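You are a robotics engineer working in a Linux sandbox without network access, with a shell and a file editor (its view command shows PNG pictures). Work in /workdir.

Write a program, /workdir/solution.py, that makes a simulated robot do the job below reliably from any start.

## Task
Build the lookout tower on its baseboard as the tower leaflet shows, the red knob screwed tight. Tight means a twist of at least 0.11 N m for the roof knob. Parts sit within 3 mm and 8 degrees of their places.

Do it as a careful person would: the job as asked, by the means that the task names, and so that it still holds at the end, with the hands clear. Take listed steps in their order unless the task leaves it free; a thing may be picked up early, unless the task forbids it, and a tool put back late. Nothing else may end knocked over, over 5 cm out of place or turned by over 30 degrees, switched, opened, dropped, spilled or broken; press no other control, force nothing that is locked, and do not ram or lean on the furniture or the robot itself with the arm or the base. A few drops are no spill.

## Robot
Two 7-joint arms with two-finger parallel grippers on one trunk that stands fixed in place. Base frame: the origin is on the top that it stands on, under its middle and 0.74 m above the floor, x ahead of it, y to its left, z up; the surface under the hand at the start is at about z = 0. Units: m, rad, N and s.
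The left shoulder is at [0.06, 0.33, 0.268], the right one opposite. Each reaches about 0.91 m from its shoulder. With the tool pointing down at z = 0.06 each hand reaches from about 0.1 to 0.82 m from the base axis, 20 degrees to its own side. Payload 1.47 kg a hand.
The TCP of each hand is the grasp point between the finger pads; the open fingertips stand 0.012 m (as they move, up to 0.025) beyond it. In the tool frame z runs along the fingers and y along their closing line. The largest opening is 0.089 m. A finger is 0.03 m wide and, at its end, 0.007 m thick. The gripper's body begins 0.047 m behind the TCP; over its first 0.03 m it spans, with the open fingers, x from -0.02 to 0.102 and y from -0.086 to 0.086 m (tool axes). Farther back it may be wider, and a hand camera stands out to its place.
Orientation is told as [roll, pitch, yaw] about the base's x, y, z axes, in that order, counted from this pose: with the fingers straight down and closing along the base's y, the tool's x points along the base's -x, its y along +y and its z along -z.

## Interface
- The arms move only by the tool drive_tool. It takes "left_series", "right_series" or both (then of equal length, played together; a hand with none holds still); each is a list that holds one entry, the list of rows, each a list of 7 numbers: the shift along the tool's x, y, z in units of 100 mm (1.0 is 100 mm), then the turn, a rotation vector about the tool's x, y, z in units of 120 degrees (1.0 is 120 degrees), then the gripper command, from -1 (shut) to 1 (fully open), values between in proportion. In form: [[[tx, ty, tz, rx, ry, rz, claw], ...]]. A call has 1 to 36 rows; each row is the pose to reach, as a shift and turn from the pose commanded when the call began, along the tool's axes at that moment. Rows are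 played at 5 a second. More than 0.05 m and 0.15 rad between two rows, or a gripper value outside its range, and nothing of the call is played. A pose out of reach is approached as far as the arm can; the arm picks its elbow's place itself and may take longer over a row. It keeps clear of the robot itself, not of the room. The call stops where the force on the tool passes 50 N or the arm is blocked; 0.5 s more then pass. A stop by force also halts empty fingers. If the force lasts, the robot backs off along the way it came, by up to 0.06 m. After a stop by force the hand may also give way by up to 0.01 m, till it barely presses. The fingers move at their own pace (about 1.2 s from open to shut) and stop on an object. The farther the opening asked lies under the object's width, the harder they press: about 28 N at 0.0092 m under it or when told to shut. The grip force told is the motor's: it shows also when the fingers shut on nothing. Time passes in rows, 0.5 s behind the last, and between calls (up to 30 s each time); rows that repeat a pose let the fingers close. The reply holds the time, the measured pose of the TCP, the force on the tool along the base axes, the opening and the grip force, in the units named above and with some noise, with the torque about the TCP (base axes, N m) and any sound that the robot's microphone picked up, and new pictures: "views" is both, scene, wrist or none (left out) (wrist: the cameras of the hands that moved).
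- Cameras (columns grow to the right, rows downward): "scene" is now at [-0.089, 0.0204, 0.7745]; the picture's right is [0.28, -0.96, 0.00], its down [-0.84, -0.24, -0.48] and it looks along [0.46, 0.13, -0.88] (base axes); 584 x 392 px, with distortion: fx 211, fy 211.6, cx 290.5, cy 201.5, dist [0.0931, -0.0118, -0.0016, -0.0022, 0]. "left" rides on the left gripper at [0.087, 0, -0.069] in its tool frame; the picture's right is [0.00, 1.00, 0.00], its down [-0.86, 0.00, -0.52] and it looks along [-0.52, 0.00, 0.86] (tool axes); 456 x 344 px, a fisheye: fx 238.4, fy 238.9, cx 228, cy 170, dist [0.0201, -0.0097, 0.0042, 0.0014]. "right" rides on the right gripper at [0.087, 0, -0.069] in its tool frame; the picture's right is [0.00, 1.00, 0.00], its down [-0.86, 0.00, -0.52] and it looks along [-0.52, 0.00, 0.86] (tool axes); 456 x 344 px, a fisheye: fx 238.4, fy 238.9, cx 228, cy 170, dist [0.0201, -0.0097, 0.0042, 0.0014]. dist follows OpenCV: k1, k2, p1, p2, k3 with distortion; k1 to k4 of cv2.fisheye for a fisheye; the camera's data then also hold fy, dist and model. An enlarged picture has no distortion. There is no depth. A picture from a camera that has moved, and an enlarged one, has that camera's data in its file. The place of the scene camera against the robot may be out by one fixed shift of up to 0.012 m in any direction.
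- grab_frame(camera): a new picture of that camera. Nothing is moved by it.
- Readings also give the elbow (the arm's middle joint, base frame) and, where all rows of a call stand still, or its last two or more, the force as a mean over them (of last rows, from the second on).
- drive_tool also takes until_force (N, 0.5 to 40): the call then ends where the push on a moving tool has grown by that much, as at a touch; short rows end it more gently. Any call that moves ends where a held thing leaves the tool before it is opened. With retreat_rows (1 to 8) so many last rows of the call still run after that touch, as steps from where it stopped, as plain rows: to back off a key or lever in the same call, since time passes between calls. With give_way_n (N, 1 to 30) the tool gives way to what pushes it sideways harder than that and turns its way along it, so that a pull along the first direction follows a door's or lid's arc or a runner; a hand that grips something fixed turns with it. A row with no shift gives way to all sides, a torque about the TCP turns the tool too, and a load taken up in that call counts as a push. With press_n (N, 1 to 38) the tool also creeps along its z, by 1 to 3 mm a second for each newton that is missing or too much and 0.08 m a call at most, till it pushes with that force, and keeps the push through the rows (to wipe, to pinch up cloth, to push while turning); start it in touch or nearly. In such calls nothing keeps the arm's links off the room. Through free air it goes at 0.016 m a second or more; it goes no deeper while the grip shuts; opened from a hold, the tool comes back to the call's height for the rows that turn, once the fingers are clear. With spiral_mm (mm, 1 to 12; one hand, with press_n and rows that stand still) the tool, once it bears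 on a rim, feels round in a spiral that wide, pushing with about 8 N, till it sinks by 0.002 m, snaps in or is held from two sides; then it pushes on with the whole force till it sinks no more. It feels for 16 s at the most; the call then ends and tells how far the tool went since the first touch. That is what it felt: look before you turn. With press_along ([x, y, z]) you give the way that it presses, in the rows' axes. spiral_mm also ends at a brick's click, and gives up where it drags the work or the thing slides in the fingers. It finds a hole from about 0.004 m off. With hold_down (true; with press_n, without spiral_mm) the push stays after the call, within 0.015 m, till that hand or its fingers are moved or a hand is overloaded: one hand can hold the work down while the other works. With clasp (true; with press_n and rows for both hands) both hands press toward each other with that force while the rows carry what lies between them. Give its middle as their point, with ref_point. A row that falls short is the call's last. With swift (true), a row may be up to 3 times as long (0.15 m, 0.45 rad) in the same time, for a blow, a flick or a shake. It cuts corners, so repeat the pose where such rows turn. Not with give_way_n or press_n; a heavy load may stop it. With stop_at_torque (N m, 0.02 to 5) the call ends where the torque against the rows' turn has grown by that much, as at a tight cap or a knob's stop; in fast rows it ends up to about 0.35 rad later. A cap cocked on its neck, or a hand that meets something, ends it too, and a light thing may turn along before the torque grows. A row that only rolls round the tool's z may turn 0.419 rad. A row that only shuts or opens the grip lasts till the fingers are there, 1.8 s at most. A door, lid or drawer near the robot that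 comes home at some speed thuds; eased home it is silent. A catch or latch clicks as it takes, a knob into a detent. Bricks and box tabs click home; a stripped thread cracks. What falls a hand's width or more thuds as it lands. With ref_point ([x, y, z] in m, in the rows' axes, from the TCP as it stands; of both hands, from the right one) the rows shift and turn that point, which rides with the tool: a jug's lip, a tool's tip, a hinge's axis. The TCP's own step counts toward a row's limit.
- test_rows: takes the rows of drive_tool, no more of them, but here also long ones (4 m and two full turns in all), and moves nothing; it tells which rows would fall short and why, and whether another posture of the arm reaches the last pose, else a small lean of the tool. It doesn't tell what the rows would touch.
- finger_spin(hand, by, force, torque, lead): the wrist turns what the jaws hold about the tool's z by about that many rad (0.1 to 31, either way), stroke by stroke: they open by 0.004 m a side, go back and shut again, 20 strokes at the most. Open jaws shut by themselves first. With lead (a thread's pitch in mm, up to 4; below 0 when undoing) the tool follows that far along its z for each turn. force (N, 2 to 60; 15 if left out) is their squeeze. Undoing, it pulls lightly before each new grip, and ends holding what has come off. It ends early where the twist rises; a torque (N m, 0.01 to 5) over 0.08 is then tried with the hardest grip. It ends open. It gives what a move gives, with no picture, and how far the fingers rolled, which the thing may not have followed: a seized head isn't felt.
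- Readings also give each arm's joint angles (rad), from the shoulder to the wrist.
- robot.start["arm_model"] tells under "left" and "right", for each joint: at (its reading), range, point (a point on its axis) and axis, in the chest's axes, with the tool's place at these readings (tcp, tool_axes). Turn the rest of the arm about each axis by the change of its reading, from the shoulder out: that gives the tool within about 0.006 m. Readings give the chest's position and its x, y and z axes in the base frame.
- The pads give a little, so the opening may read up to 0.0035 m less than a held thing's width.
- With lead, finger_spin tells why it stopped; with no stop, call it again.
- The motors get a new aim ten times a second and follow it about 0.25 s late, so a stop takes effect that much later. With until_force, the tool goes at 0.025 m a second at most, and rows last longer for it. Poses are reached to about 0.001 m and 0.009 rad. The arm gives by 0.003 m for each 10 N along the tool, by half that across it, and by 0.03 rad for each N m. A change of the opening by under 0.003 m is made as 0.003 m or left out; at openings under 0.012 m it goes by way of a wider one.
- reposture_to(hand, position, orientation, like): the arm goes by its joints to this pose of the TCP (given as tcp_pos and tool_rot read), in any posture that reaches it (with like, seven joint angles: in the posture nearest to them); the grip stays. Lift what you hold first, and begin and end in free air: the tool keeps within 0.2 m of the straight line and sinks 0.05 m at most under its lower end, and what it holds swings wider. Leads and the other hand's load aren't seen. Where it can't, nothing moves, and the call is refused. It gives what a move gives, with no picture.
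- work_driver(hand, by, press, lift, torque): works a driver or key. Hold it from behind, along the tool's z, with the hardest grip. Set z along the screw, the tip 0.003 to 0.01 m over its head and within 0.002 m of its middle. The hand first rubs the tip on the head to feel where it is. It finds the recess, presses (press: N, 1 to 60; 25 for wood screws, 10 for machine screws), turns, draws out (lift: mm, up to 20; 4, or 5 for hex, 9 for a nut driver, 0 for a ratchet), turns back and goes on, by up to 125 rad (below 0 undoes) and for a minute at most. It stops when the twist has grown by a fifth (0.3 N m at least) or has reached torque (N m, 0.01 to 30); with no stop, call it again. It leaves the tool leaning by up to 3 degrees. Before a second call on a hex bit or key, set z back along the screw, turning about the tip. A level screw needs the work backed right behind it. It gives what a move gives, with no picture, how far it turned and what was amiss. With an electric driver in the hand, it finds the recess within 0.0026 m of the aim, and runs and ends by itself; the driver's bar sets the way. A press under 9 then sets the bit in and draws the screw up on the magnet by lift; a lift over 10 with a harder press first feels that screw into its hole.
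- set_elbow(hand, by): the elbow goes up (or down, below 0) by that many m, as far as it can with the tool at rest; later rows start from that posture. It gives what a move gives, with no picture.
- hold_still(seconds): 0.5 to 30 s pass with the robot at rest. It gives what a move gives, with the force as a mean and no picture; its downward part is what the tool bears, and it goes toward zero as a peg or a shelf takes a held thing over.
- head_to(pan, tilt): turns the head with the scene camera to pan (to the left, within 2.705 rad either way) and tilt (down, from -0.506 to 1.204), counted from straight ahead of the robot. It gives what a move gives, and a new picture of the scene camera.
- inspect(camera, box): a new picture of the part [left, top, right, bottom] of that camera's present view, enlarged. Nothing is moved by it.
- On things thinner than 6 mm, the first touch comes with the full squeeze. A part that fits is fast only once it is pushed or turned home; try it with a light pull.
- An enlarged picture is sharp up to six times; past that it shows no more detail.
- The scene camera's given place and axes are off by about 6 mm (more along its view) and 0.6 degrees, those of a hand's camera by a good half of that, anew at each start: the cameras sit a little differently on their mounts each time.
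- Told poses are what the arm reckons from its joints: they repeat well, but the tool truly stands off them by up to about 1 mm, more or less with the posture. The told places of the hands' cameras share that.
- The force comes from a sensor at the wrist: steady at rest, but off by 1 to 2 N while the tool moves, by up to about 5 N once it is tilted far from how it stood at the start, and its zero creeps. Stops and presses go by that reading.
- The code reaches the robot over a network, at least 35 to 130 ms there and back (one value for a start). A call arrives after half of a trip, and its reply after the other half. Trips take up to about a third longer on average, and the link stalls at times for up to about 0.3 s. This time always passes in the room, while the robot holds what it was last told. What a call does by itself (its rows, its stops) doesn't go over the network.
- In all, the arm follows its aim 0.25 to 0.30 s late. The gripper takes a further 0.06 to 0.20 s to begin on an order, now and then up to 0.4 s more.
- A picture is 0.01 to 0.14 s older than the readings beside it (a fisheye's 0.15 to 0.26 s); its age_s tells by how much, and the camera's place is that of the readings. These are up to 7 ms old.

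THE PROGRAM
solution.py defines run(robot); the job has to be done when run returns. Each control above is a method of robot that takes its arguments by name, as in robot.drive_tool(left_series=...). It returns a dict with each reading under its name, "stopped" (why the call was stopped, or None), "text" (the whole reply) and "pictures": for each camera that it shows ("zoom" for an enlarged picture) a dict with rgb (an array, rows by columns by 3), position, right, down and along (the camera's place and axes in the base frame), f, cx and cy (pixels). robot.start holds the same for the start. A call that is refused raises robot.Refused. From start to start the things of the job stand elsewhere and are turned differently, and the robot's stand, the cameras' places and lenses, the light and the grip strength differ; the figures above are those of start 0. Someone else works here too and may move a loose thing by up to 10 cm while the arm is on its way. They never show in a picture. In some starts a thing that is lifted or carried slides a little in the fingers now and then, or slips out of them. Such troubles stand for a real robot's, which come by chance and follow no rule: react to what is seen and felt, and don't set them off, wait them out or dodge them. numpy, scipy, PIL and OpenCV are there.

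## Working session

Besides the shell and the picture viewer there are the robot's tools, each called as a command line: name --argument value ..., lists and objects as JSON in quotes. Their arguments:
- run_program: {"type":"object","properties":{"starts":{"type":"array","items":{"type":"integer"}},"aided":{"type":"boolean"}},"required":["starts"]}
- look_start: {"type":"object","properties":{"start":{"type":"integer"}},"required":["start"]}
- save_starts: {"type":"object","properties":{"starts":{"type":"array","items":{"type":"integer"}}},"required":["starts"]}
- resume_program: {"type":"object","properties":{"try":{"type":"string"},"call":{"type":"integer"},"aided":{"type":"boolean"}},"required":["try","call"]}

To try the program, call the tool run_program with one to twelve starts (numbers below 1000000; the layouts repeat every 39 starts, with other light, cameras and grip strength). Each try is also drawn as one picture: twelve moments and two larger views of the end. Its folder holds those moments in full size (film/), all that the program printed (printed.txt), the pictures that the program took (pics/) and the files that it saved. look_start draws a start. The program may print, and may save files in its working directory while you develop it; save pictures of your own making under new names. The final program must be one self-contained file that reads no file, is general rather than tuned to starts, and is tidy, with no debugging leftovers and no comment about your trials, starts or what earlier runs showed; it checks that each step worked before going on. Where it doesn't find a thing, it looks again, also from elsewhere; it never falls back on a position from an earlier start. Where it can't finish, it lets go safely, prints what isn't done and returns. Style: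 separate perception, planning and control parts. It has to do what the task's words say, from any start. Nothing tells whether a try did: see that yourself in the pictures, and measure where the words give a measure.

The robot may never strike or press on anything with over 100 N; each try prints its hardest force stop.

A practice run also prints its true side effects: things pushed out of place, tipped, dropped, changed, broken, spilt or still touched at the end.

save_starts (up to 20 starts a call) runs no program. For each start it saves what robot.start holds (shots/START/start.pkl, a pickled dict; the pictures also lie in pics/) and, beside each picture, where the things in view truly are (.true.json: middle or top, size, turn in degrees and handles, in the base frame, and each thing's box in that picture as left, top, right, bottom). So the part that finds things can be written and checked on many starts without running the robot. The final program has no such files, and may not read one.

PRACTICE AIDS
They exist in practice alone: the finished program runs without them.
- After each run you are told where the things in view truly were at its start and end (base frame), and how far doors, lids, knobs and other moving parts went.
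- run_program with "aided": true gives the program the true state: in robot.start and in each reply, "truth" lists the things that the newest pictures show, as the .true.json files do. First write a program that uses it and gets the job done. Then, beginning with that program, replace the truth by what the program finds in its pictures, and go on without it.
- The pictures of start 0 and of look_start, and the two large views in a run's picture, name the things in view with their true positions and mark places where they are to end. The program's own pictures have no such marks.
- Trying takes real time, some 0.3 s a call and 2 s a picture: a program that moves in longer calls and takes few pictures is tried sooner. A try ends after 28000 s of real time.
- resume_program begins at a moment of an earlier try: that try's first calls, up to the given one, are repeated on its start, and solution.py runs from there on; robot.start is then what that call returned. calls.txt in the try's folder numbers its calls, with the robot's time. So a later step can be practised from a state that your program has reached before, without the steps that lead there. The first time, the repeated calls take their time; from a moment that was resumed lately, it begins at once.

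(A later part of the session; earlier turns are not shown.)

```bash
cd /workdir && cat dev/p25_find.py dev/p40_arm.py dev/load.py dev/mont.py dev/ex_base.py solution.py
```

```text
TABLE_WIDTH = 1.2


def table_points(xs, ys, height=0.0):
    x, y = np.meshgrid(xs, ys, indexing='ij')
    return np.stack([x, y, np.full_like(x, height)], -1)


def learn_table_tint(view):
    """Notes how the green table looks to this camera: the commonest greenish tint on the table's plane."""
    pixels = view.project(table_points(np.arange(0.0, 0.48, 0.01), np.arange(-0.42, 0.52, 0.01)))
    tints = view.sample(pixels[view.inside(pixels)], view.tint)
    greenish = tints[(tints[:, 0] < -0.04) & (tints[:, 1] < -0.12) & (tints[:, 2] > np.log(25))]
    if len(greenish) < 50:
        return False
    near = np.linalg.norm(greenish[::3, None, :2] - greenish[None, :, :2], axis=2) < 0.06
    view.device.table_tint = np.median(greenish[near[near.sum(1).argmax()]], 0)
    return True


def find_table_sides(view):
    """The y of the table's right and left edges. A wall rises at the left one."""
    ys = np.arange(-0.9, 0.9, 0.004)
    pixels = view.project(table_points(np.arange(-0.06, 0.5, 0.004), ys))
    tints = view.sample(pixels, view.tint) - view.device.table_tint
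    green = view.inside(pixels) & (tints[..., 0] < 0.09) & (np.abs(tints[..., 1]) < 0.2) & (tints[..., 2] > -1.3)
    columns = ndimage.uniform_filter1d(green.sum(0).astype(float), 3)
    width, band = int(round(TABLE_WIDTH / 0.004)), 8
    kernel = np.concatenate([-np.ones(band), np.ones(band), np.zeros(width - 2 * band), np.ones(band), -np.ones(band)])
    right = ys[np.correlate(np.minimum(columns, 25), kernel, 'valid').argmax() + band] - 0.002
    return right, right + TABLE_WIDTH


# ======================================================================================
# Planning
# ======================================================================================

class Arm:
    """Kinematics of one arm, for many postures at once."""

    REST = np.array([0.0, -0.4, 0.0, 2.2, 0.0, 1.25, 0.0])
    LIMIT_MARGIN = np.array([0.3, 0.3, 0.3, 0.12, 0.3, 0.3, 0.22])

    def __init__(self, model, chest):
        self.readings = np.array(model['at'])
        self.low, self.high = np.array(model['range']).T
        self.points = apply(chest, model['point'])
        self.axes = unit(np.array(model['axis']) @ chest[:3, :3].T)
        axes = Rotation.from_matrix(np.array(model['tool_axes']).T).as_matrix()
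        self.tool = chest @ pose(model['tcp'], axes)
        self.shoulder = self.points[0]
        self.crosses = np.array([np.cross(np.eye(3), axis) for axis in self.axes])

    def forward(self, joints):
        """Tool poses, joint points and joint axes."""
        change = np.atleast_2d(joints) - self.readings
        count = len(change)
        rotation, shift = np.tile(np.eye(3), (count, 1, 1)), np.zeros((count, 3))
        points, axes = np.zeros((count, 7, 3)), np.zeros((count, 7, 3))
        for k, cross in enumerate(self.crosses):
            points[:, k] = rotation @ self.points[k] + shift
            axes[:, k] = rotation @ self.axes[k]
            angle = change[:, k, None, None]
            rotation = rotation @ (np.eye(3) + np.sin(angle) * cross + (1 - np.cos(angle)) * (cross @ cross))
            shift = points[:, k] - rotation @ self.points[k]
        tools = np.tile(np.eye(4), (count, 1, 1))
        tools[:, :3, :3] = rotation @ self.tool[:3, :3]
        tools[:, :3, 3] = rotation @ self.tool[:3, 3] + shift
        return tools, points, axes

    def seeds(self, targets, swivel):
        joints = np.tile(self.REST, (len(targets), 1))
        joints[:, 2] = swivel
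        tools, _, _ = self.forward(joints)
        bearings = [np.arctan2(*(t[:, :3, 3] - 0.25 * t[:, :3, 2] - self.shoulder)[:, 1::-1].T)
                    for t in (targets, tools)]
        joints[:, 0] = wrap(bearings[0] - bearings[1]) * np.sign(self.axes[0, 2])
        return joints

    def solve(self, targets, swivel=0.0, seeds=None):
        """Joints for the targets with the third joint held, and which of them are within reach."""
        targets = np.asarray(targets).reshape(-1, 4, 4)
        joints = self.seeds(targets, swivel) if seeds is None else np.tile(seeds, (len(targets), 1)).astype(float)
        moving = [0, 1, 3, 4, 5]
        for _ in range(40):
            tools, points, axes = self.forward(joints)
            miss = np.hstack([targets[:, :3, 3] - tools[:, :3, 3],
                              0.3 * np.cross(tools[:, :3, 2], targets[:, :3, 2])])
            if np.abs(miss).max() < 2e-5:
                break
            sideways = axes - np.einsum('nkj,nj->nk', axes, tools[:, :3, 2])[..., None] * tools[:, None, :3, 2]
            rates = np.concatenate([np.cross(axes, tools[:, None, :3, 3] - points), 0.3 * sideways], 2)[:, moving]
            step = np.linalg.solve(rates @ rates.transpose(0, 2, 1) + 2e-4 * np.eye(5), rates @ miss[..., None])[..., 0]
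            joints[:, moving] += step / np.maximum(np.abs(step).max(1, keepdims=True) / 0.35, 1)
        now, wanted = tools[:, :3, 0], targets[:, :3, 0]
        roll = np.arctan2(np.einsum('nj,nj->n', np.cross(now, wanted), axes[:, 6]), np.einsum('nj,nj->n', now, wanted))
        joints[:, 6] = wrap(joints[:, 6] + roll) if seeds is None else joints[:, 6] + roll
        reached = (np.abs(miss).max(1) < 5e-4) & (np.einsum('nj,nj->n', tools[:, :3, 2], targets[:, :3, 2]) > 0)
        reached &= np.all((joints > self.low + self.LIMIT_MARGIN) & (joints < self.high - self.LIMIT_MARGIN), 1)
        return joints, reached

    def balls(self, joints):
        """Centres of balls along the links from the upper arm to the wrist, and their radii."""
        tools, points, axes = self.forward(joints)
        wrist, forearm = points[:, 4], axes[:, 4]
        bend = wrist + forearm * np.einsum('nj,nj->n', points[:, 3] - wrist, forearm)[:, None]
        flange = tools[:, :3, 3] - 0.16 * tools[:, :3, 2]
        knuckle = tools[:, :3, 3] - 0.25 * tools[:, :3, 2]
        centres = [(points[:, 1] + points[:, 2]) / 2, points[:, 2], points[:, 3], bend,
                   0.7 * bend + 0.3 * wrist, 0.45 * bend + 0.55 * wrist, 0.2 * bend + 0.8 * wrist,
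                   wrist, knuckle, (knuckle + flange) / 2, flange]
        return np.stack(centres, 1), np.array([90, 80, 110, 85, 65, 60, 65, 75, 60, 48, 45]) * MM

import pickle,glob,sys,os,json,time
for _f in sorted(glob.glob('/workdir/dev/p[0-9]*.py')): exec(compile(open(_f).read(),_f,'exec'))
def things(s):
    out={}
    for c in ('scene','left','right'):
        for t in json.load(open(f'/workdir/shots/{s%39}/pics/000_{c}.true.json'))['things']: out[(t['name'],tuple(t['centre']))]=t
    return list(out.values())
def sheet(ims,cols,out='/tmp/m.png'):
    h=max(i.shape[0] for i in ims); w=max(i.shape[1] for i in ims)
    W=np.zeros((h*-(-len(ims)//cols),w*cols,3),np.uint8)
    for k,i in enumerate(ims): W[h*(k//cols):h*(k//cols)+i.shape[0],w*(k%cols):w*(k%cols)+i.shape[1]]=i
    cv2.imwrite(out,W[:,:,::-1])
def draw(v,items,gamma=0.8,label=None,covers=()):
    im=np.ascontiguousarray((255*(v.rgb/255)**gamma).astype(np.uint8))
    for k,(S,T) in enumerate(items):
        P,_=S.edges_from(apply(inverse(T),v.eye)); W=apply(T,P); W=W[v.open_to(W,covers)]
        for u in v.project(W):
            if abs(u).max()<2000: cv2.circle(im,tuple(int(x*16) for x in u),11,[(0,255,255),(255,0,255),(255,255,0)][k%3],-1,cv2.LINE_AA,4)
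    if label: cv2.putText(im,str(label),(3,12),0,0.45,(255,255,0))
    return im
import sys
from PIL import Image, ImageDraw
def mont(files,cols,out='/tmp/m.png',rot=False,size=None):
    ims=[Image.open(f).convert('RGB') for f in files]
    if rot: ims=[i.rotate(180) for i in ims]
    if size: ims=[i.resize((int(i.width*size/max(i.size)),int(i.height*size/max(i.size)))) for i in ims]
    w=max(i.width for i in ims);h=max(i.height for i in ims)
    W=Image.new('RGB',(w*cols,h*((len(ims)+cols-1)//cols)))
    for k,i in enumerate(ims):
        ImageDraw.Draw(i).text((2,2),'/'.join(files[k].split('/')[-2:])[-40:],fill=(255,255,0))
        W.paste(i,(w*(k%cols),h*(k//cols)))
    W.save(out)
if __name__=='__main__':
    a=sys.argv[1:]; rot='-r' in a; a=[x for x in a if x!='-r']
    size=None
    if '-s' in a: i=a.index('-s'); size=int(a[i+1]); del a[i:i+2]
    mont(a[2:],int(a[1]),a[0],rot,size)
import numpy as np, cv2, pickle, time
from scipy.spatial.transform import Rotation as Rot
R0=np.diag([-1.,1.,-1.])
def rpy2R(r): return Rot.from_euler('xyz',r).as_matrix()@R0
def R2rpy(R): return Rot.from_matrix(R@R0).as_euler('xyz')
class B:
    def __init__(s,robot):
        s.r=robot; s.last=robot.start
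        s.p={h:np.array(robot.start[h+'_tcp_pos'],float) for h in('left','right')}
        s.R={h:rpy2R(robot.start[h+'_tool_rot']) for h in('left','right')}
        s.g={h:robot.start[h+'_width']/0.089*2-1 for h in('left','right')}
        for h in s.g: s.g[h]=min(1,s.g[h])
        s.n=0
    def sync(s,h):
        s.p[h]=np.array(s.last[h+'_tcp_pos'],float); s.R[h]=rpy2R(s.last[h+'_tool_rot'])
    def move(s,h,p=None,R=None,w=None,step=0.04,rstep=0.14,hold=0,**kw):
        p=s.p[h] if p is None else np.array(p,float)
        R=s.R[h] if R is None else R
        g=s.g[h] if w is None else np.clip(w/0.089*2-1,-1,1)
        p0,Ra=s.p[h].copy(),s.R[h].copy()
        rv=Rot.from_matrix(Ra.T@R).as_rotvec()
        n=max(1,int(np.ceil(max(np.linalg.norm(p-p0)/step,np.linalg.norm(rv)/rstep))))
        P=[(p0+(p-p0)*i/n,Ra@Rot.from_rotvec(rv*i/n).as_matrix()) for i in range(1,n+1)]
        P+=[P[-1]]*hold
        while P:
            c,P=P[:20],P[20:]
            rows=[list(s.R[h].T@(q-s.p[h])*10)+list(Rot.from_matrix(s.R[h].T@Q).as_rotvec()/np.radians(120))+[float(g)] for q,Q in c]
            s.last=s.r.drive_tool(**{h+'_series':[[[float(x) for x in r] for r in rows]]},**kw)
            s.g[h]=g
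            if s.last['stopped']:
                print('STOP',s.last['stopped']); s.sync(h); return s.last
            s.p[h],s.R[h]=c[-1]
        return s.last
    def save(s,name,pic):
        cv2.imwrite(name+'.png',pic['rgb'][:,:,::-1]); pickle.dump(pic,open(name+'.pkl','wb'))
    def snap(s,cam,name):
        r=s.r.grab_frame(camera=cam); s.save(name,r['pictures'][cam]); return r['pictures'][cam]
    def zoom(s,cam,box,name):
        r=s.r.inspect(camera=cam,box=[int(b) for b in box]); s.save(name,r['pictures']['zoom']); return r['pictures']['zoom']
CAMT=np.array([0.087,0,-0.069])
def proj(pic,P):
    P=np.atleast_2d(P)-pic['position']
    x,y,z=P@pic['right'],P@pic['down'],P@pic['along']
    m=pic.get('model'); fy=pic.get('fy',pic['f'])
    if m=='fisheye':
        r=np.hypot(x,y); th=np.arctan2(r,z); k=pic['dist']
        td=th*(1+k[0]*th**2+k[1]*th**4+k[2]*th**6+k[3]*th**8); s=td/np.maximum(r,1e-9)
        a,b=x*s,y*s
    elif m=='radial':
        k=pic['dist']; a,b=x/z,y/z; r2=a*a+b*b; s=1+k[0]*r2+k[1]*r2**2+k[4]*r2**3
        a,b=a*s+2*k[2]*a*b+k[3]*(r2+2*a*a), b*s+k[2]*(r2+2*b*b)+2*k[3]*a*b
    else: a,b=x/z,y/z
    return np.stack([pic['f']*a+pic['cx'],fy*b+pic['cy']],-1)
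def zoomat(b,h,P,rad,name):
    pic=b.r.grab_frame(camera=h)['pictures'][h]
    u=proj(pic,P)[0]; d=np.linalg.norm(np.array(P)-pic['position']); r=max(38,pic['f']*rad/d)
    return b.zoom(h,[max(0,u[0]-r),max(0,u[1]-r),min(456,u[0]+r),min(344,u[1]+r)],name)
def view(b,h,P,yaw,pitch,dist,ang=0.35):
    """put camera so that P is seen ang rad from the tool z, at distance dist"""
    R=rpy2R([0,pitch,yaw]); d=R@np.array([-np.sin(ang),0,np.cos(ang)])
    cam=np.array(P)-d*dist
    b.move(h,cam-R@CAMT,R)
SH={'left':np.array([0.06,0.33]),'right':np.array([0.06,-0.33])}
def wrap(a): return (a+np.pi)%(2*np.pi)-np.pi
def Rz(a): return Rot.from_rotvec([0,0,a]).as_matrix()
def decomp(h,p,R):
    w=p-R[:,2]*0.247
    d=w[:2]-SH[h]; az=np.arctan2(d[1],d[0])
    z=R[:,2]; ax=np.cross([0,0,-1.],z); s=np.linalg.norm(ax)
    tv=ax/s*np.arctan2(s,-z[2]) if s>1e-9 else np.zeros(3)
    Q=Rot.from_rotvec(-tv).as_matrix()@R@R0
    yaw=np.arctan2(Q[1,0],Q[0,0])
    d=p[:2]-SH[h]
    return np.r_[np.arctan2(d[1],d[0]),np.hypot(*d),p[2],wrap(yaw-az+np.pi)+az,tv[:2]]
def comp(h,c):
    p=np.r_[SH[h]+c[1]*np.array([np.cos(c[0]),np.sin(c[0])]),c[2]]
    return p,Rot.from_rotvec([c[4],c[5],0]).as_matrix()@Rz(c[3]-np.pi)@R0
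def play(s,h,P,g=None,**kw):
    g=s.g[h] if g is None else g
    while P:
        c,P=P[:20],P[20:]
        rows=[list(s.R[h].T@(q-s.p[h])*10)+list(Rot.from_matrix(s.R[h].T@Q).as_rotvec()/np.radians(120))+[float(g)] for q,Q in c]
        s.last=s.r.drive_tool(**{h+'_series':[[[float(x) for x in r] for r in rows]]},**kw)
        s.g[h]=g
        if s.last['stopped']:
            print('STOP',s.last['stopped']); s.sync(h); return s.last
        s.p[h],s.R[h]=c[-1]
    return s.last
def go(s,h,p,R):
    a,b=decomp(h,s.p[h],s.R[h]),decomp(h,np.array(p,float),R)
    n=1
    while True:
        P=[comp(h,a+(b-a)*i/n) for i in range(n+1)]
        if all(np.linalg.norm(P[i][0]-P[i+1][0])<0.045 and Rot.from_matrix(P[i][1].T@P[i+1][1]).magnitude()<0.145 for i in range(n)): break
        n+=1
    r=play(s,h,P[1:]+P[-1:])
    e=np.array(r[h+'_tcp_pos'])-p
    print('go',h,np.round(p,3),'err',np.round(e*1000,1),np.round(Rot.from_matrix(R.T@rpy2R(r[h+'_tool_rot'])).magnitude(),3),r[h+'_joint angles'])
    if np.linalg.norm(e)>0.004: print(r['text'].split('\n')[:2])
    return r
def look(b,h,P,psi,elev,dist,rad,name,ang=0.5):
    """camera at distance dist from P, elev rad off vertical, on the side psi (0=outer side)"""
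    d=np.array(P[:2])-SH[h]; yaw=np.arctan2(d[1],d[0])+psi-np.pi
    R=rpy2R([0,-(elev-ang),yaw]); d=R@np.array([-np.sin(ang),0,np.cos(ang)])
    cam=np.array(P)-d*dist
    t=cam-R@CAMT; pts=np.array([cam,t,t-R[:,2]*0.25])
    rad_=np.linalg.norm((t-R[:,2]*0.247)[:2]-SH[h])
    if pts[:,1].max()>WALL-0.11 or pts[:,0].max()>0.58 or rad_<0.17 or (t[0]>0.46 and t[2]<0.3): print('skip',name); return
    r=go(b,h,t,R); r=b.r.hold_still(seconds=0.5)
    pic=b.r.grab_frame(camera=h); 
    tool=(np.array(r[h+'_tcp_pos']),rpy2R(r[h+'_tool_rot'])); q=r[h+'_joint angles']
    pic=pic['pictures'][h]; pic['tool']=tool; b.save(name+'_w',pic)
    u=proj(pic,P)[0]; d=np.linalg.norm(np.array(P)-pic['position']); r=max(38,pic['f']*rad/d)
    z=b.r.inspect(camera=h,box=[int(x) for x in [max(0,u[0]-r),max(0,u[1]-r),min(456,u[0]+r),min(344,u[1]+r)]])['pictures']['zoom']
    z['tool']=tool; z['q']=q; z['hand']=h; b.save(name,z)
def true(robot,name,k=0):
    return [t for t in robot.start['truth'] if t['name']==name][k]
WALL=0.70
"""Builds the toy lookout tower: legs, brace frame, platform, room, roof, knob, ladder.

The file has five parts: geometry helpers, models of the parts, perception, planning, control,
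and at the end the job itself, step by step.
"""
import itertools

import cv2
import numpy as np
from scipy import ndimage
from scipy.spatial.transform import Rotation


# ======================================================================================
# Geometry
# ======================================================================================

MM = 0.001
EX, EY, EZ = np.eye(3)
TOOL_DOWN = np.diag([-1.0, 1.0, -1.0])


def unit(v):
< truncated lines 293-310 >
..., b):
    """The smallest rotation that takes direction a to direction b."""
    a, b = unit(a), unit(b)
    axis = np.cross(a, b)
    if np.linalg.norm(axis) < 1e-9:
        return np.eye(3) if a @ b > 0 else turn(np.pi * unit(np.cross(a, [0.6, 0.48, 0.64])))
    return turn(unit(axis) * np.arctan2(np.linalg.norm(axis), a @ b))


def pose(position=(0, 0, 0), axes=None):
    matrix = np.eye(4)
    matrix[:3, 3] = position
    if axes is not None:
        matrix[:3, :3] = axes
    return matrix


def yawed(position, yaw):
    return pose(position, turn(EZ * yaw))


def inverse(matrix):
    return pose(-matrix[:3, :3].T @ matrix[:3, 3], matrix[:3, :3].T)


def apply(matrix, points):
    return np.asarray(points, float) @ matrix[:3, :3].T + matrix[:3, 3]


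def shifted(matrix, shift):
    return pose(matrix[:3, 3] + shift, matrix[:3, :3])


def yaw_of(matrix):
    """Turn about the vertical, whatever the tilt."""
    level = turn_onto(matrix[:3, 2], EZ) @ matrix[:3, :3]
    return np.arctan2(level[1, 0], level[0, 0])


def angle_between(a, b):
    return float(np.arccos(np.clip(unit(a) @ unit(b), -1, 1)))


def tilt_of(matrix):
    return angle_between(matrix[:3, 2], EZ)


def heading(angle):
    return np.array([np.cos(angle), np.sin(angle), 0.0])


def blend(a, b, share):
    """The pose that share of the way from a to b."""
    rotation = a[:3, :3] @ turn(turn_vector(a[:3, :3].T @ b[:3, :3]) * share)
    return pose(a[:3, 3] + (b[:3, 3] - a[:3, 3]) * share, rotation)


def apart(a, b):
    """Distance and angle between two poses."""
    return (float(np.linalg.norm(a[:3, 3] - b[:3, 3])),
            float(np.linalg.norm(turn_vector(a[:3, :3].T @ b[:3, :3]))))


# ======================================================================================
# Planning
# ======================================================================================

class Arm:
    """Kinematics of one arm, for many postures at once."""

    REST = np.array([0.0, -0.4, 0.0, 2.2, 0.0, 1.25, 0.0])
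    LIMIT_MARGIN = np.array([0.3, 0.3, 0.3, 0.12, 0.3, 0.3, 0.22])

    def __init__(self, model, chest):
        self.readings = np.array(model['at'])
        self.low, self.high = np.array(model['range']).T
        self.points = apply(chest, model['point'])
        self.axes = unit(np.array(model['axis']) @ chest[:3, :3].T)
        axes = Rotation.from_matrix(np.array(model['tool_axes']).T).as_matrix()
        self.tool = chest @ pose(model['tcp'], axes)
        self.shoulder = self.points[0]
        self.crosses = np.array([np.cross(np.eye(3), axis) for axis in self.axes])

    def forward(self, joints):
        """Tool poses, joint points and joint axes."""
        change = np.atleast_2d(joints) - self.readings
        count = len(change)
        rotation, shift = np.tile(np.eye(3), (count, 1, 1)), np.zeros((count, 3))
        points, axes = np.zeros((count, 7, 3)), np.zeros((count, 7, 3))
        for k, cross in enumerate(self.crosses):
            points[:, k] = rotation @ self.points[k] + shift
            axes[:, k] = rotation @ self.axes[k]
            angle = change[:, k, None, None]
            rotation = rotation @ (np.eye(3) + np.sin(angle) * cross + (1 - np.cos(angle)) * (cross @ cross))
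            shift = points[:, k] - rotation @ self.points[k]
        tools = np.tile(np.eye(4), (count, 1, 1))
        tools[:, :3, :3] = rotation @ self.tool[:3, :3]
        tools[:, :3, 3] = rotation @ self.tool[:3, 3] + shift
        return tools, points, axes

    def seeds(self, targets, swivel):
        joints = np.tile(self.REST, (len(targets), 1))
        joints[:, 2] = swivel
        tools, _, _ = self.forward(joints)
        bearings = [np.arctan2(*(t[:, :3, 3] - 0.25 * t[:, :3, 2] - self.shoulder)[:, 1::-1].T)
                    for t in (targets, tools)]
        joints[:, 0] = wrap(bearings[0] - bearings[1]) * np.sign(self.axes[0, 2])
        return joints

    def solve(self, targets, swivel=0.0, seeds=None):
        """Joints for the targets with the third joint held, and which of them are within reach."""
        targets = np.asarray(targets).reshape(-1, 4, 4)
        joints = self.seeds(targets, swivel) if seeds is None else np.tile(seeds, (len(targets), 1)).astype(float)
        moving = [0, 1, 3, 4, 5]
        for _ in range(40):
            tools, points, axes = self.forward(joints)
            miss = np.hstack([targets[:, :3, 3] - tools[:, :3, 3],
                              0.3 * np.cross(tools[:, :3, 2], targets[:, :3, 2])])
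            if np.abs(miss).max() < 2e-5:
                break
            sideways = axes - np.einsum('nkj,nj->nk', axes, tools[:, :3, 2])[..., None] * tools[:, None, :3, 2]
            rates = np.concatenate([np.cross(axes, tools[:, None, :3, 3] - points), 0.3 * sideways], 2)[:, moving]
            step = np.linalg.solve(rates @ rates.transpose(0, 2, 1) + 2e-4 * np.eye(5), rates @ miss[..., None])[..., 0]
            joints[:, moving] += step / np.maximum(np.abs(step).max(1, keepdims=True) / 0.35, 1)
        now, wanted = tools[:, :3, 0], targets[:, :3, 0]
        roll = np.arctan2(np.einsum('nj,nj->n', np.cross(now, wanted), axes[:, 6]), np.einsum('nj,nj->n', now, wanted))
        joints[:, 6] = wrap(joints[:, 6] + roll) if seeds is None else joints[:, 6] + roll
        reached = (np.abs(miss).max(1) < 5e-4) & (np.einsum('nj,nj->n', tools[:, :3, 2], targets[:, :3, 2]) > 0)
        reached &= np.all((joints > self.low + self.LIMIT_MARGIN) & (joints < self.high - self.LIMIT_MARGIN), 1)
        return joints, reached

    def balls(self, joints):
        """Centres of balls along the links from the upper arm to the wrist, and their radii."""
        tools, points, axes = self.forward(joints)
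        wrist, forearm = points[:, 4], axes[:, 4]
        bend = wrist + forearm * np.einsum('nj,nj->n', points[:, 3] - wrist, forearm)[:, None]
        flange = tools[:, :3, 3] - 0.16 * tools[:, :3, 2]
        knuckle = tools[:, :3, 3] - 0.25 * tools[:, :3, 2]
        centres = [(points[:, 1] + points[:, 2]) / 2, points[:, 2], points[:, 3], bend,
                   0.7 * bend + 0.3 * wrist, 0.45 * bend + 0.55 * wrist, 0.2 * bend + 0.8 * wrist,
                   wrist, knuckle, (knuckle + flange) / 2, flange]
        return np.stack(centres, 1), np.array([90, 80, 110, 85, 65, 60, 65, 75, 60, 48, 45]) * MM

import numpy as np, cv2, pickle, time
from scipy.spatial.transform import Rotation as Rot
R0=np.diag([-1.,1.,-1.])
def rpy2R(r): return Rot.from_euler('xyz',r).as_matrix()@R0
def R2rpy(R): return Rot.from_matrix(R@R0).as_euler('xyz')
class B:
    def __init__(s,robot):
        s.r=robot; s.last=robot.start
        s.p={h:np.array(robot.start[h+'_tcp_pos'],float) for h in('left','right')}
        s.R={h:rpy2R(robot.start[h+'_tool_rot']) for h in('left','right')}
        s.g={h:robot.start[h+'_width']/0.089*2-1 for h in('left','right')}
        for h in s.g: s.g[h]=min(1,s.g[h])
        s.n=0
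    def sync(s,h):
        s.p[h]=np.array(s.last[h+'_tcp_pos'],float); s.R[h]=rpy2R(s.last[h+'_tool_rot'])
    def move(s,h,p=None,R=None,w=None,step=0.04,rstep=0.14,hold=0,**kw):
        p=s.p[h] if p is None else np.array(p,float)
        R=s.R[h] if R is None else R
        g=s.g[h] if w is None else np.clip(w/0.089*2-1,-1,1)
        p0,Ra=s.p[h].copy(),s.R[h].copy()
        rv=Rot.from_matrix(Ra.T@R).as_rotvec()
        n=max(1,int(np.ceil(max(np.linalg.norm(p-p0)/step,np.linalg.norm(rv)/rstep))))
        P=[(p0+(p-p0)*i/n,Ra@Rot.from_rotvec(rv*i/n).as_matrix()) for i in range(1,n+1)]
        P+=[P[-1]]*hold
        while P:
            c,P=P[:20],P[20:]
            rows=[list(s.R[h].T@(q-s.p[h])*10)+list(Rot.from_matrix(s.R[h].T@Q).as_rotvec()/np.radians(120))+[float(g)] for q,Q in c]
            s.last=s.r.drive_tool(**{h+'_series':[[[float(x) for x in r] for r in rows]]},**kw)
            s.g[h]=g
            if s.last['stopped']:
                print('STOP',s.last['stopped']); s.sync(h); return s.last
            s.p[h],s.R[h]=c[-1]
        return s.last
    def save(s,name,pic):
        cv2.imwrite(name+'.png',pic['rgb'][:,:,::-1]); pickle.dump(pic,open(name+'.pkl','wb'))
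    def snap(s,cam,name):
        r=s.r.grab_frame(camera=cam); s.save(name,r['pictures'][cam]); return r['pictures'][cam]
    def zoom(s,cam,box,name):
        r=s.r.inspect(camera=cam,box=[int(b) for b in box]); s.save(name,r['pictures']['zoom']); return r['pictures']['zoom']
CAMT=np.array([0.087,0,-0.069])
def proj(pic,P):
    P=np.atleast_2d(P)-pic['position']
    x,y,z=P@pic['right'],P@pic['down'],P@pic['along']
    m=pic.get('model'); fy=pic.get('fy',pic['f'])
    if m=='fisheye':
        r=np.hypot(x,y); th=np.arctan2(r,z); k=pic['dist']
        td=th*(1+k[0]*th**2+k[1]*th**4+k[2]*th**6+k[3]*th**8); s=td/np.maximum(r,1e-9)
        a,b=x*s,y*s
    elif m=='radial':
        k=pic['dist']; a,b=x/z,y/z; r2=a*a+b*b; s=1+k[0]*r2+k[1]*r2**2+k[4]*r2**3
        a,b=a*s+2*k[2]*a*b+k[3]*(r2+2*a*a), b*s+k[2]*(r2+2*b*b)+2*k[3]*a*b
    else: a,b=x/z,y/z
    return np.stack([pic['f']*a+pic['cx'],fy*b+pic['cy']],-1)
def zoomat(b,h,P,rad,name):
    pic=b.r.grab_frame(camera=h)['pictures'][h]
    u=proj(pic,P)[0]; d=np.linalg.norm(np.array(P)-pic['position']); r=max(38,pic['f']*rad/d)
    return b.zoom(h,[max(0,u[0]-r),max(0,u[1]-r),min(456,u[0]+r),min(344,u[1]+r)],name)
def view(b,h,P,yaw,pitch,dist,ang=0.35):
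    """put camera so that P is seen ang rad from the tool z, at distance dist"""
    R=rpy2R([0,pitch,yaw]); d=R@np.array([-np.sin(ang),0,np.cos(ang)])
    cam=np.array(P)-d*dist
    b.move(h,cam-R@CAMT,R)
SH={'left':np.array([0.06,0.33]),'right':np.array([0.06,-0.33])}
def wrap(a): return (a+np.pi)%(2*np.pi)-np.pi
def Rz(a): return Rot.from_rotvec([0,0,a]).as_matrix()
def decomp(h,p,R):
    w=p-R[:,2]*0.247
    d=w[:2]-SH[h]; az=np.arctan2(d[1],d[0])
    z=R[:,2]; ax=np.cross([0,0,-1.],z); s=np.linalg.norm(ax)
    tv=ax/s*np.arctan2(s,-z[2]) if s>1e-9 else np.zeros(3)
    Q=Rot.from_rotvec(-tv).as_matrix()@R@R0
    yaw=np.arctan2(Q[1,0],Q[0,0])
    d=p[:2]-SH[h]
    return np.r_[np.arctan2(d[1],d[0]),np.hypot(*d),p[2],wrap(yaw-az+np.pi)+az,tv[:2]]
def comp(h,c):
    p=np.r_[SH[h]+c[1]*np.array([np.cos(c[0]),np.sin(c[0])]),c[2]]
    return p,Rot.from_rotvec([c[4],c[5],0]).as_matrix()@Rz(c[3]-np.pi)@R0
def play(s,h,P,g=None,**kw):
    g=s.g[h] if g is None else g
    while P:
        c,P=P[:20],P[20:]
        rows=[list(s.R[h].T@(q-s.p[h])*10)+list(Rot.from_matrix(s.R[h].T@Q).as_rotvec()/np.radians(120))+[float(g)] for q,Q in c]
        s.last=s.r.drive_tool(**{h+'_series':[[[float(x) for x in r] for r in rows]]},**kw)
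        s.g[h]=g
        if s.last['stopped']:
            print('STOP',s.last['stopped']); s.sync(h); return s.last
        s.p[h],s.R[h]=c[-1]
    return s.last
def go(s,h,p,R):
    a,b=decomp(h,s.p[h],s.R[h]),decomp(h,np.array(p,float),R)
    n=1
    while True:
        P=[comp(h,a+(b-a)*i/n) for i in range(n+1)]
        if all(np.linalg.norm(P[i][0]-P[i+1][0])<0.045 and Rot.from_matrix(P[i][1].T@P[i+1][1]).magnitude()<0.145 for i in range(n)): break
        n+=1
    r=play(s,h,P[1:]+P[-1:])
    e=np.array(r[h+'_tcp_pos'])-p
    print('go',h,np.round(p,3),'err',np.round(e*1000,1),np.round(Rot.from_matrix(R.T@rpy2R(r[h+'_tool_rot'])).magnitude(),3),r[h+'_joint angles'])
    if np.linalg.norm(e)>0.004: print(r['text'].split('\n')[:2])
    return r
def look(b,h,P,psi,elev,dist,rad,name,ang=0.5):
    """camera at distance dist from P, elev rad off vertical, on the side psi (0=outer side)"""
    d=np.array(P[:2])-SH[h]; yaw=np.arctan2(d[1],d[0])+psi-np.pi
    R=rpy2R([0,-(elev-ang),yaw]); d=R@np.array([-np.sin(ang),0,np.cos(ang)])
    cam=np.array(P)-d*dist
    t=cam-R@CAMT; pts=np.array([cam,t,t-R[:,2]*0.25])
    rad_=np.linalg.norm((t-R[:,2]*0.247)[:2]-SH[h])
    if pts[:,1].max()>WALL-0.11 or pts[:,0].max()>0.58 or rad_<0.17 or (t[0]>0.46 and t[2]<0.3): print('skip',name); return
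    r=go(b,h,t,R); r=b.r.hold_still(seconds=0.5)
    pic=b.r.grab_frame(camera=h); 
    tool=(np.array(r[h+'_tcp_pos']),rpy2R(r[h+'_tool_rot'])); q=r[h+'_joint angles']
    pic=pic['pictures'][h]; pic['tool']=tool; b.save(name+'_w',pic)
    u=proj(pic,P)[0]; d=np.linalg.norm(np.array(P)-pic['position']); r=max(38,pic['f']*rad/d)
    z=b.r.inspect(camera=h,box=[int(x) for x in [max(0,u[0]-r),max(0,u[1]-r),min(456,u[0]+r),min(344,u[1]+r)]])['pictures']['zoom']
    z['tool']=tool; z['q']=q; z['hand']=h; b.save(name,z)
def true(robot,name,k=0):
    return [t for t in robot.start['truth'] if t['name']==name][k]
WALL=0.70
def chest_of(st): return pose(st['chest position'],np.array(st['chest axes']).T)
def rep(b,A,h,p,R,sw=0.0):
    T=pose(p,R); q,ok=A[h].solve(T,sw); t0=b.last['t']
    try:
        r=b.r.reposture_to(hand=h,position=[float(x) for x in p],orientation=[float(x) for x in R2rpy(R)],like=[float(x) for x in q[0]])
    except b.r.Refused as e:
        print('REFUSED',ok,np.round(q[0],2),e); return
    b.last=r; b.p[h],b.R[h]=np.array(p,float),R
    print('rep',h,ok,np.round(q[0],2),'dq',np.round(np.array(r[h+'_joint angles'])-q[0],3),'err',np.round((np.array(r[h+'_tcp_pos'])-p)*1000,1),round(Rot.from_matrix(R.T@rpy2R(r[h+'_tool_rot'])).magnitude(),4),'dt',round(r['t']-t0,1),r['stopped'],'|',r['text'].split('\n')[0][:200])
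    return r
def run(robot):
    b=B(robot); A={h:Arm(robot.start['arm_model'][h],chest_of(robot.start)) for h in SH}
    rep(b,A,'left',[0.35,0.40,0.33],rpy2R([0,0,-1.5]))
    rep(b,A,'right',[0.33,-0.10,0.22],rpy2R([0,0,-1.57]))
    r=robot.hold_still(seconds=0.5); print('after hold',r['right_tcp_pos'],r['right_tool_rot'])
    rep(b,A,'left',[0.33,0.22,0.25],rpy2R([0,-1.03,-1.57]))
    k=0
    for yaw in (-1.57,-3.14):
        rep(b,A,'right',[0.33,-0.10,0.22],rpy2R([0,0,yaw]))
        for w in (0.089,0.04,0.014):
            if yaw<-2 and w==0.04: continue
            r=b.move('right',w=w); print(w,r['right_width'],r['t'])
            pic=robot.grab_frame(camera='left')['pictures']['left']
            u=proj(pic,[0.33,-0.10,0.28])[0]
            z=b.zoom('left',[u[0]-85,u[1]-85,u[0]+85,u[1]+85],f'g{k}'); z['tool']=(b.p['right'],b.R['right']); b.save(f'g{k}',z)
            b.snap('right',f'own{k}'); k+=1
    rep(b,A,'left',[0.35,0.40,0.33],rpy2R([0,0,-1.5]))
    rep(b,A,'right',[0.17,0.0,0.2],rpy2R([0,0,-2.0]))
    for w in (0.089,0.056,0.014):
        b.move('right',[0.17,0.0,0.04],w=w,hold=3)
        r=b.move('right',[0.17,0.0,0.0],step=0.002,until_force=3)
        print('touch',w,r['right_width'],r['right_tcp_pos'],r['right_wrist_force'],r['t'])
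        b.move('right',[0.17,0.0,0.04])
    b.move('right',[0.17,0.0,0.3])
    rep(b,A,'right',[0.35,-0.1,0.3],rpy2R([0,0,0.0]))
    rep(b,A,'right',[0.35,-0.1,0.3],rpy2R([0,0,1.2]))
    rep(b,A,'right',[0.35,-0.1,0.3],rpy2R([0,0,1.2]),0.5)
    rep(b,A,'right',[0.35,-0.1,0.3],rpy2R([0,0,1.2]),0.0)
    rep(b,A,'right',[0.35,-0.1,0.31],rpy2R([0,0,1.2]),0.0)
    rep(b,A,'right',[0.30,-0.45,0.3],rpy2R([0,0.7,3.0]),0.0)
    rep(b,A,'right',[0.30,0.2,0.3],rpy2R([0,-0.7,-1.0]),0.0)
```

```bash
cd /workdir && python3 dev/mont.py /tmp/m.png 2 shots/38/pics/000_scene.png shots/8/pics/000_scene.png shots/11/pics/000_scene.png shots/21/pics/000_scene.png shots/12/pics/000_scene.png shots/0/pics/000_scene.png; ls runs/006_start38 | head -30; ls runs/007_start38; cat runs/007_start38/printed.txt | head -40
```

```text
baseboard_L0.pkl
baseboard_L0.png
baseboard_L0_w.pkl
baseboard_L0_w.png
baseboard_L1.pkl
baseboard_L1.png
baseboard_L1_w.pkl
baseboard_L1_w.png
baseboard_L2.pkl
baseboard_L2.png
baseboard_L2_w.pkl
baseboard_L2_w.png
baseboard_L3.pkl
baseboard_L3.png
baseboard_L3_w.pkl
baseboard_L3_w.png
baseboard_L4.pkl
baseboard_L4.png
baseboard_L4_w.pkl
baseboard_L4_w.png
baseboard_L5.pkl
baseboard_L5.png
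baseboard_L5_w.pkl
baseboard_L5_w.png
baseboard_L6.pkl
baseboard_L6.png
baseboard_L6_w.pkl
baseboard_L6_w.png
baseboard_R0.pkl
baseboard_R0.png
calls.txt
film
film.png
g0.pkl
g0.png
g1.pkl
g1.png
g2.pkl
g2.png
g3.pkl
g3.png
g4.pkl
g4.png
own0.pkl
own0.png
own1.pkl
own1.png
own2.pkl
own2.png
own3.pkl
own3.png
own4.pkl
own4.png
pics
printed.txt
solution.py
rep left [ True] [-0.24 -0.62  0.    2.3   0.    1.46  1.4 ] dq [-0.006 -0.003  0.007  0.002  0.002 -0.001 -0.004] err [ 0.  -0.5 -0.4] 0.0047 dt 5.1 None | t: 5.1
rep right [ True] [ 0.71 -0.38  0.    2.44  0.    1.08 -0.87] dq [-0.013 -0.     0.014  0.001  0.003 -0.001 -0.005] err [ 0.   0.  -0.1] 0.0022 dt 2.6 None | t: 7.7
after hold [0.3302, -0.0998, 0.2201] [0.0, -0.002, -1.567]
rep left [ True] [-0.35 -0.53  0.    2.7   0.94  1.52  0.89] dq [ 0.018 -0.    -0.014  0.003 -0.002 -0.008  0.006] err [ 0.  -0.3 -0.5] 0.0027 dt 3.0 None | t: 10.7
rep right [ True] [ 0.71 -0.38  0.    2.44  0.    1.08 -0.87] dq [-0.015  0.001  0.014 -0.001  0.003  0.001 -0.007] err [0.2 0.2 0.1] 0.0036 dt 0.8 None | t: 11.5
0.089 0.0888 12.4
0.04 0.04 14.6
0.014 0.0141 16.4
rep right [ True] [ 0.71 -0.38  0.    2.44  0.    1.08  0.7 ] dq [-0.043 -0.     0.038  0.001  0.017 -0.001 -0.016] err [ 0.   0.1 -0.4] 0.0028 dt 3.0 None | t: 19.4
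0.089 0.0888 21.2
0.014 0.0144 23.7
rep left [ True] [-0.24 -0.62  0.    2.3   0.    1.46  1.4 ] dq [-0.014  0.003  0.009 -0.003  0.007  0.003 -0.009] err [0.3 0.6 0.1] 0.0024 dt 2.2 None | t: 25.9
rep right [ True] [ 1.25 -0.38  0.    2.5   0.    1.02  0.11] dq [-0.034 -0.002  0.033  0.     0.017  0.001 -0.014] err [-0.8  0.1  0.3] 0.0028 dt 1.5 None | t: 27.4
STOP stopped in row 17 (right hand): the force on the tool changed by as much as was asked; the commanded pose now lies on the row's line, as far along as the tool got
touch 0.089 0.0888 [0.17, 0.0003, 0.0125] [-0.4, 0.1, 0.8] 33.7
STOP stopped in row 11 (right hand): the force on the tool changed by as much as was asked; the commanded pose now lies on the row's line, as far along as the tool got
touch 0.056 0.0557 [0.1702, -0.0003, 0.0219] [-0.7, -0.2, 0.7] 39.4
STOP stopped in row 9 (right hand): the force on the tool changed by as much as was asked; the commanded pose now lies on the row's line, as far along as the tool got
touch 0.014 0.0136 [0.1692, 0.0001, 0.0254] [-0.2, 0.1, 0.0] 45.1
rep right [ True] [ 0.67 -0.37  0.    2.2   0.    1.31 -2.47] dq [ 0.001  0.001 -0.002 -0.002 -0.     0.001  0.001] err [ 0.2 -0.1  0.4] 0.0028 dt 3.7 None | t: 51.7
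rep right [ True] [ 0.67 -0.37  0.    2.2   0.    1.31  2.61] dq [-0.06  -0.001  0.051  0.002  0.017 -0.003 -0.015] err [ 0.  -0.2 -0.4] 0.0036 dt 6.5 None | t: 58.2
rep right [ True] [ 0.07 -0.43  0.5   2.2   0.21  1.33  2.42] dq [-0.007 -0.001  0.004  0.001  0.002 -0.    -0.002] err [-0.1 -0.3 -0.4] 0.001 dt 1.5 None | t: 59.7
rep right [ True] [ 0.67 -0.37  0.    2.2   0.    1.31  2.61] dq [-0.044 -0.001  0.038  0.     0.012 -0.003 -0.011] err [ 0.3 -0.3  0.1] 0.0041 dt 1.5 None | t: 61.2
rep right [ True] [ 0.67 -0.37  0.    2.17  0.    1.34  2.61] dq [-0.05  -0.004  0.042  0.002  0.014 -0.001 -0.013] err [ 0.1 -0.3  0.1] 0.0046 dt 0.9 None | t: 62.1
rep right [ True] [-0.73 -1.39  0.    2.96  0.44  1.02 -0.72] dq [-0.005 -0.002  0.003  0.001  0.007  0.002 -0.003] err [0.2 0.6 0. ] 0.0025 dt 4.6 None | t: 66.7
REFUSED [False] [ 1.38  1.11  0.    0.22 -0.6   2.26 -0.95] it found no way there; nothing moved
```

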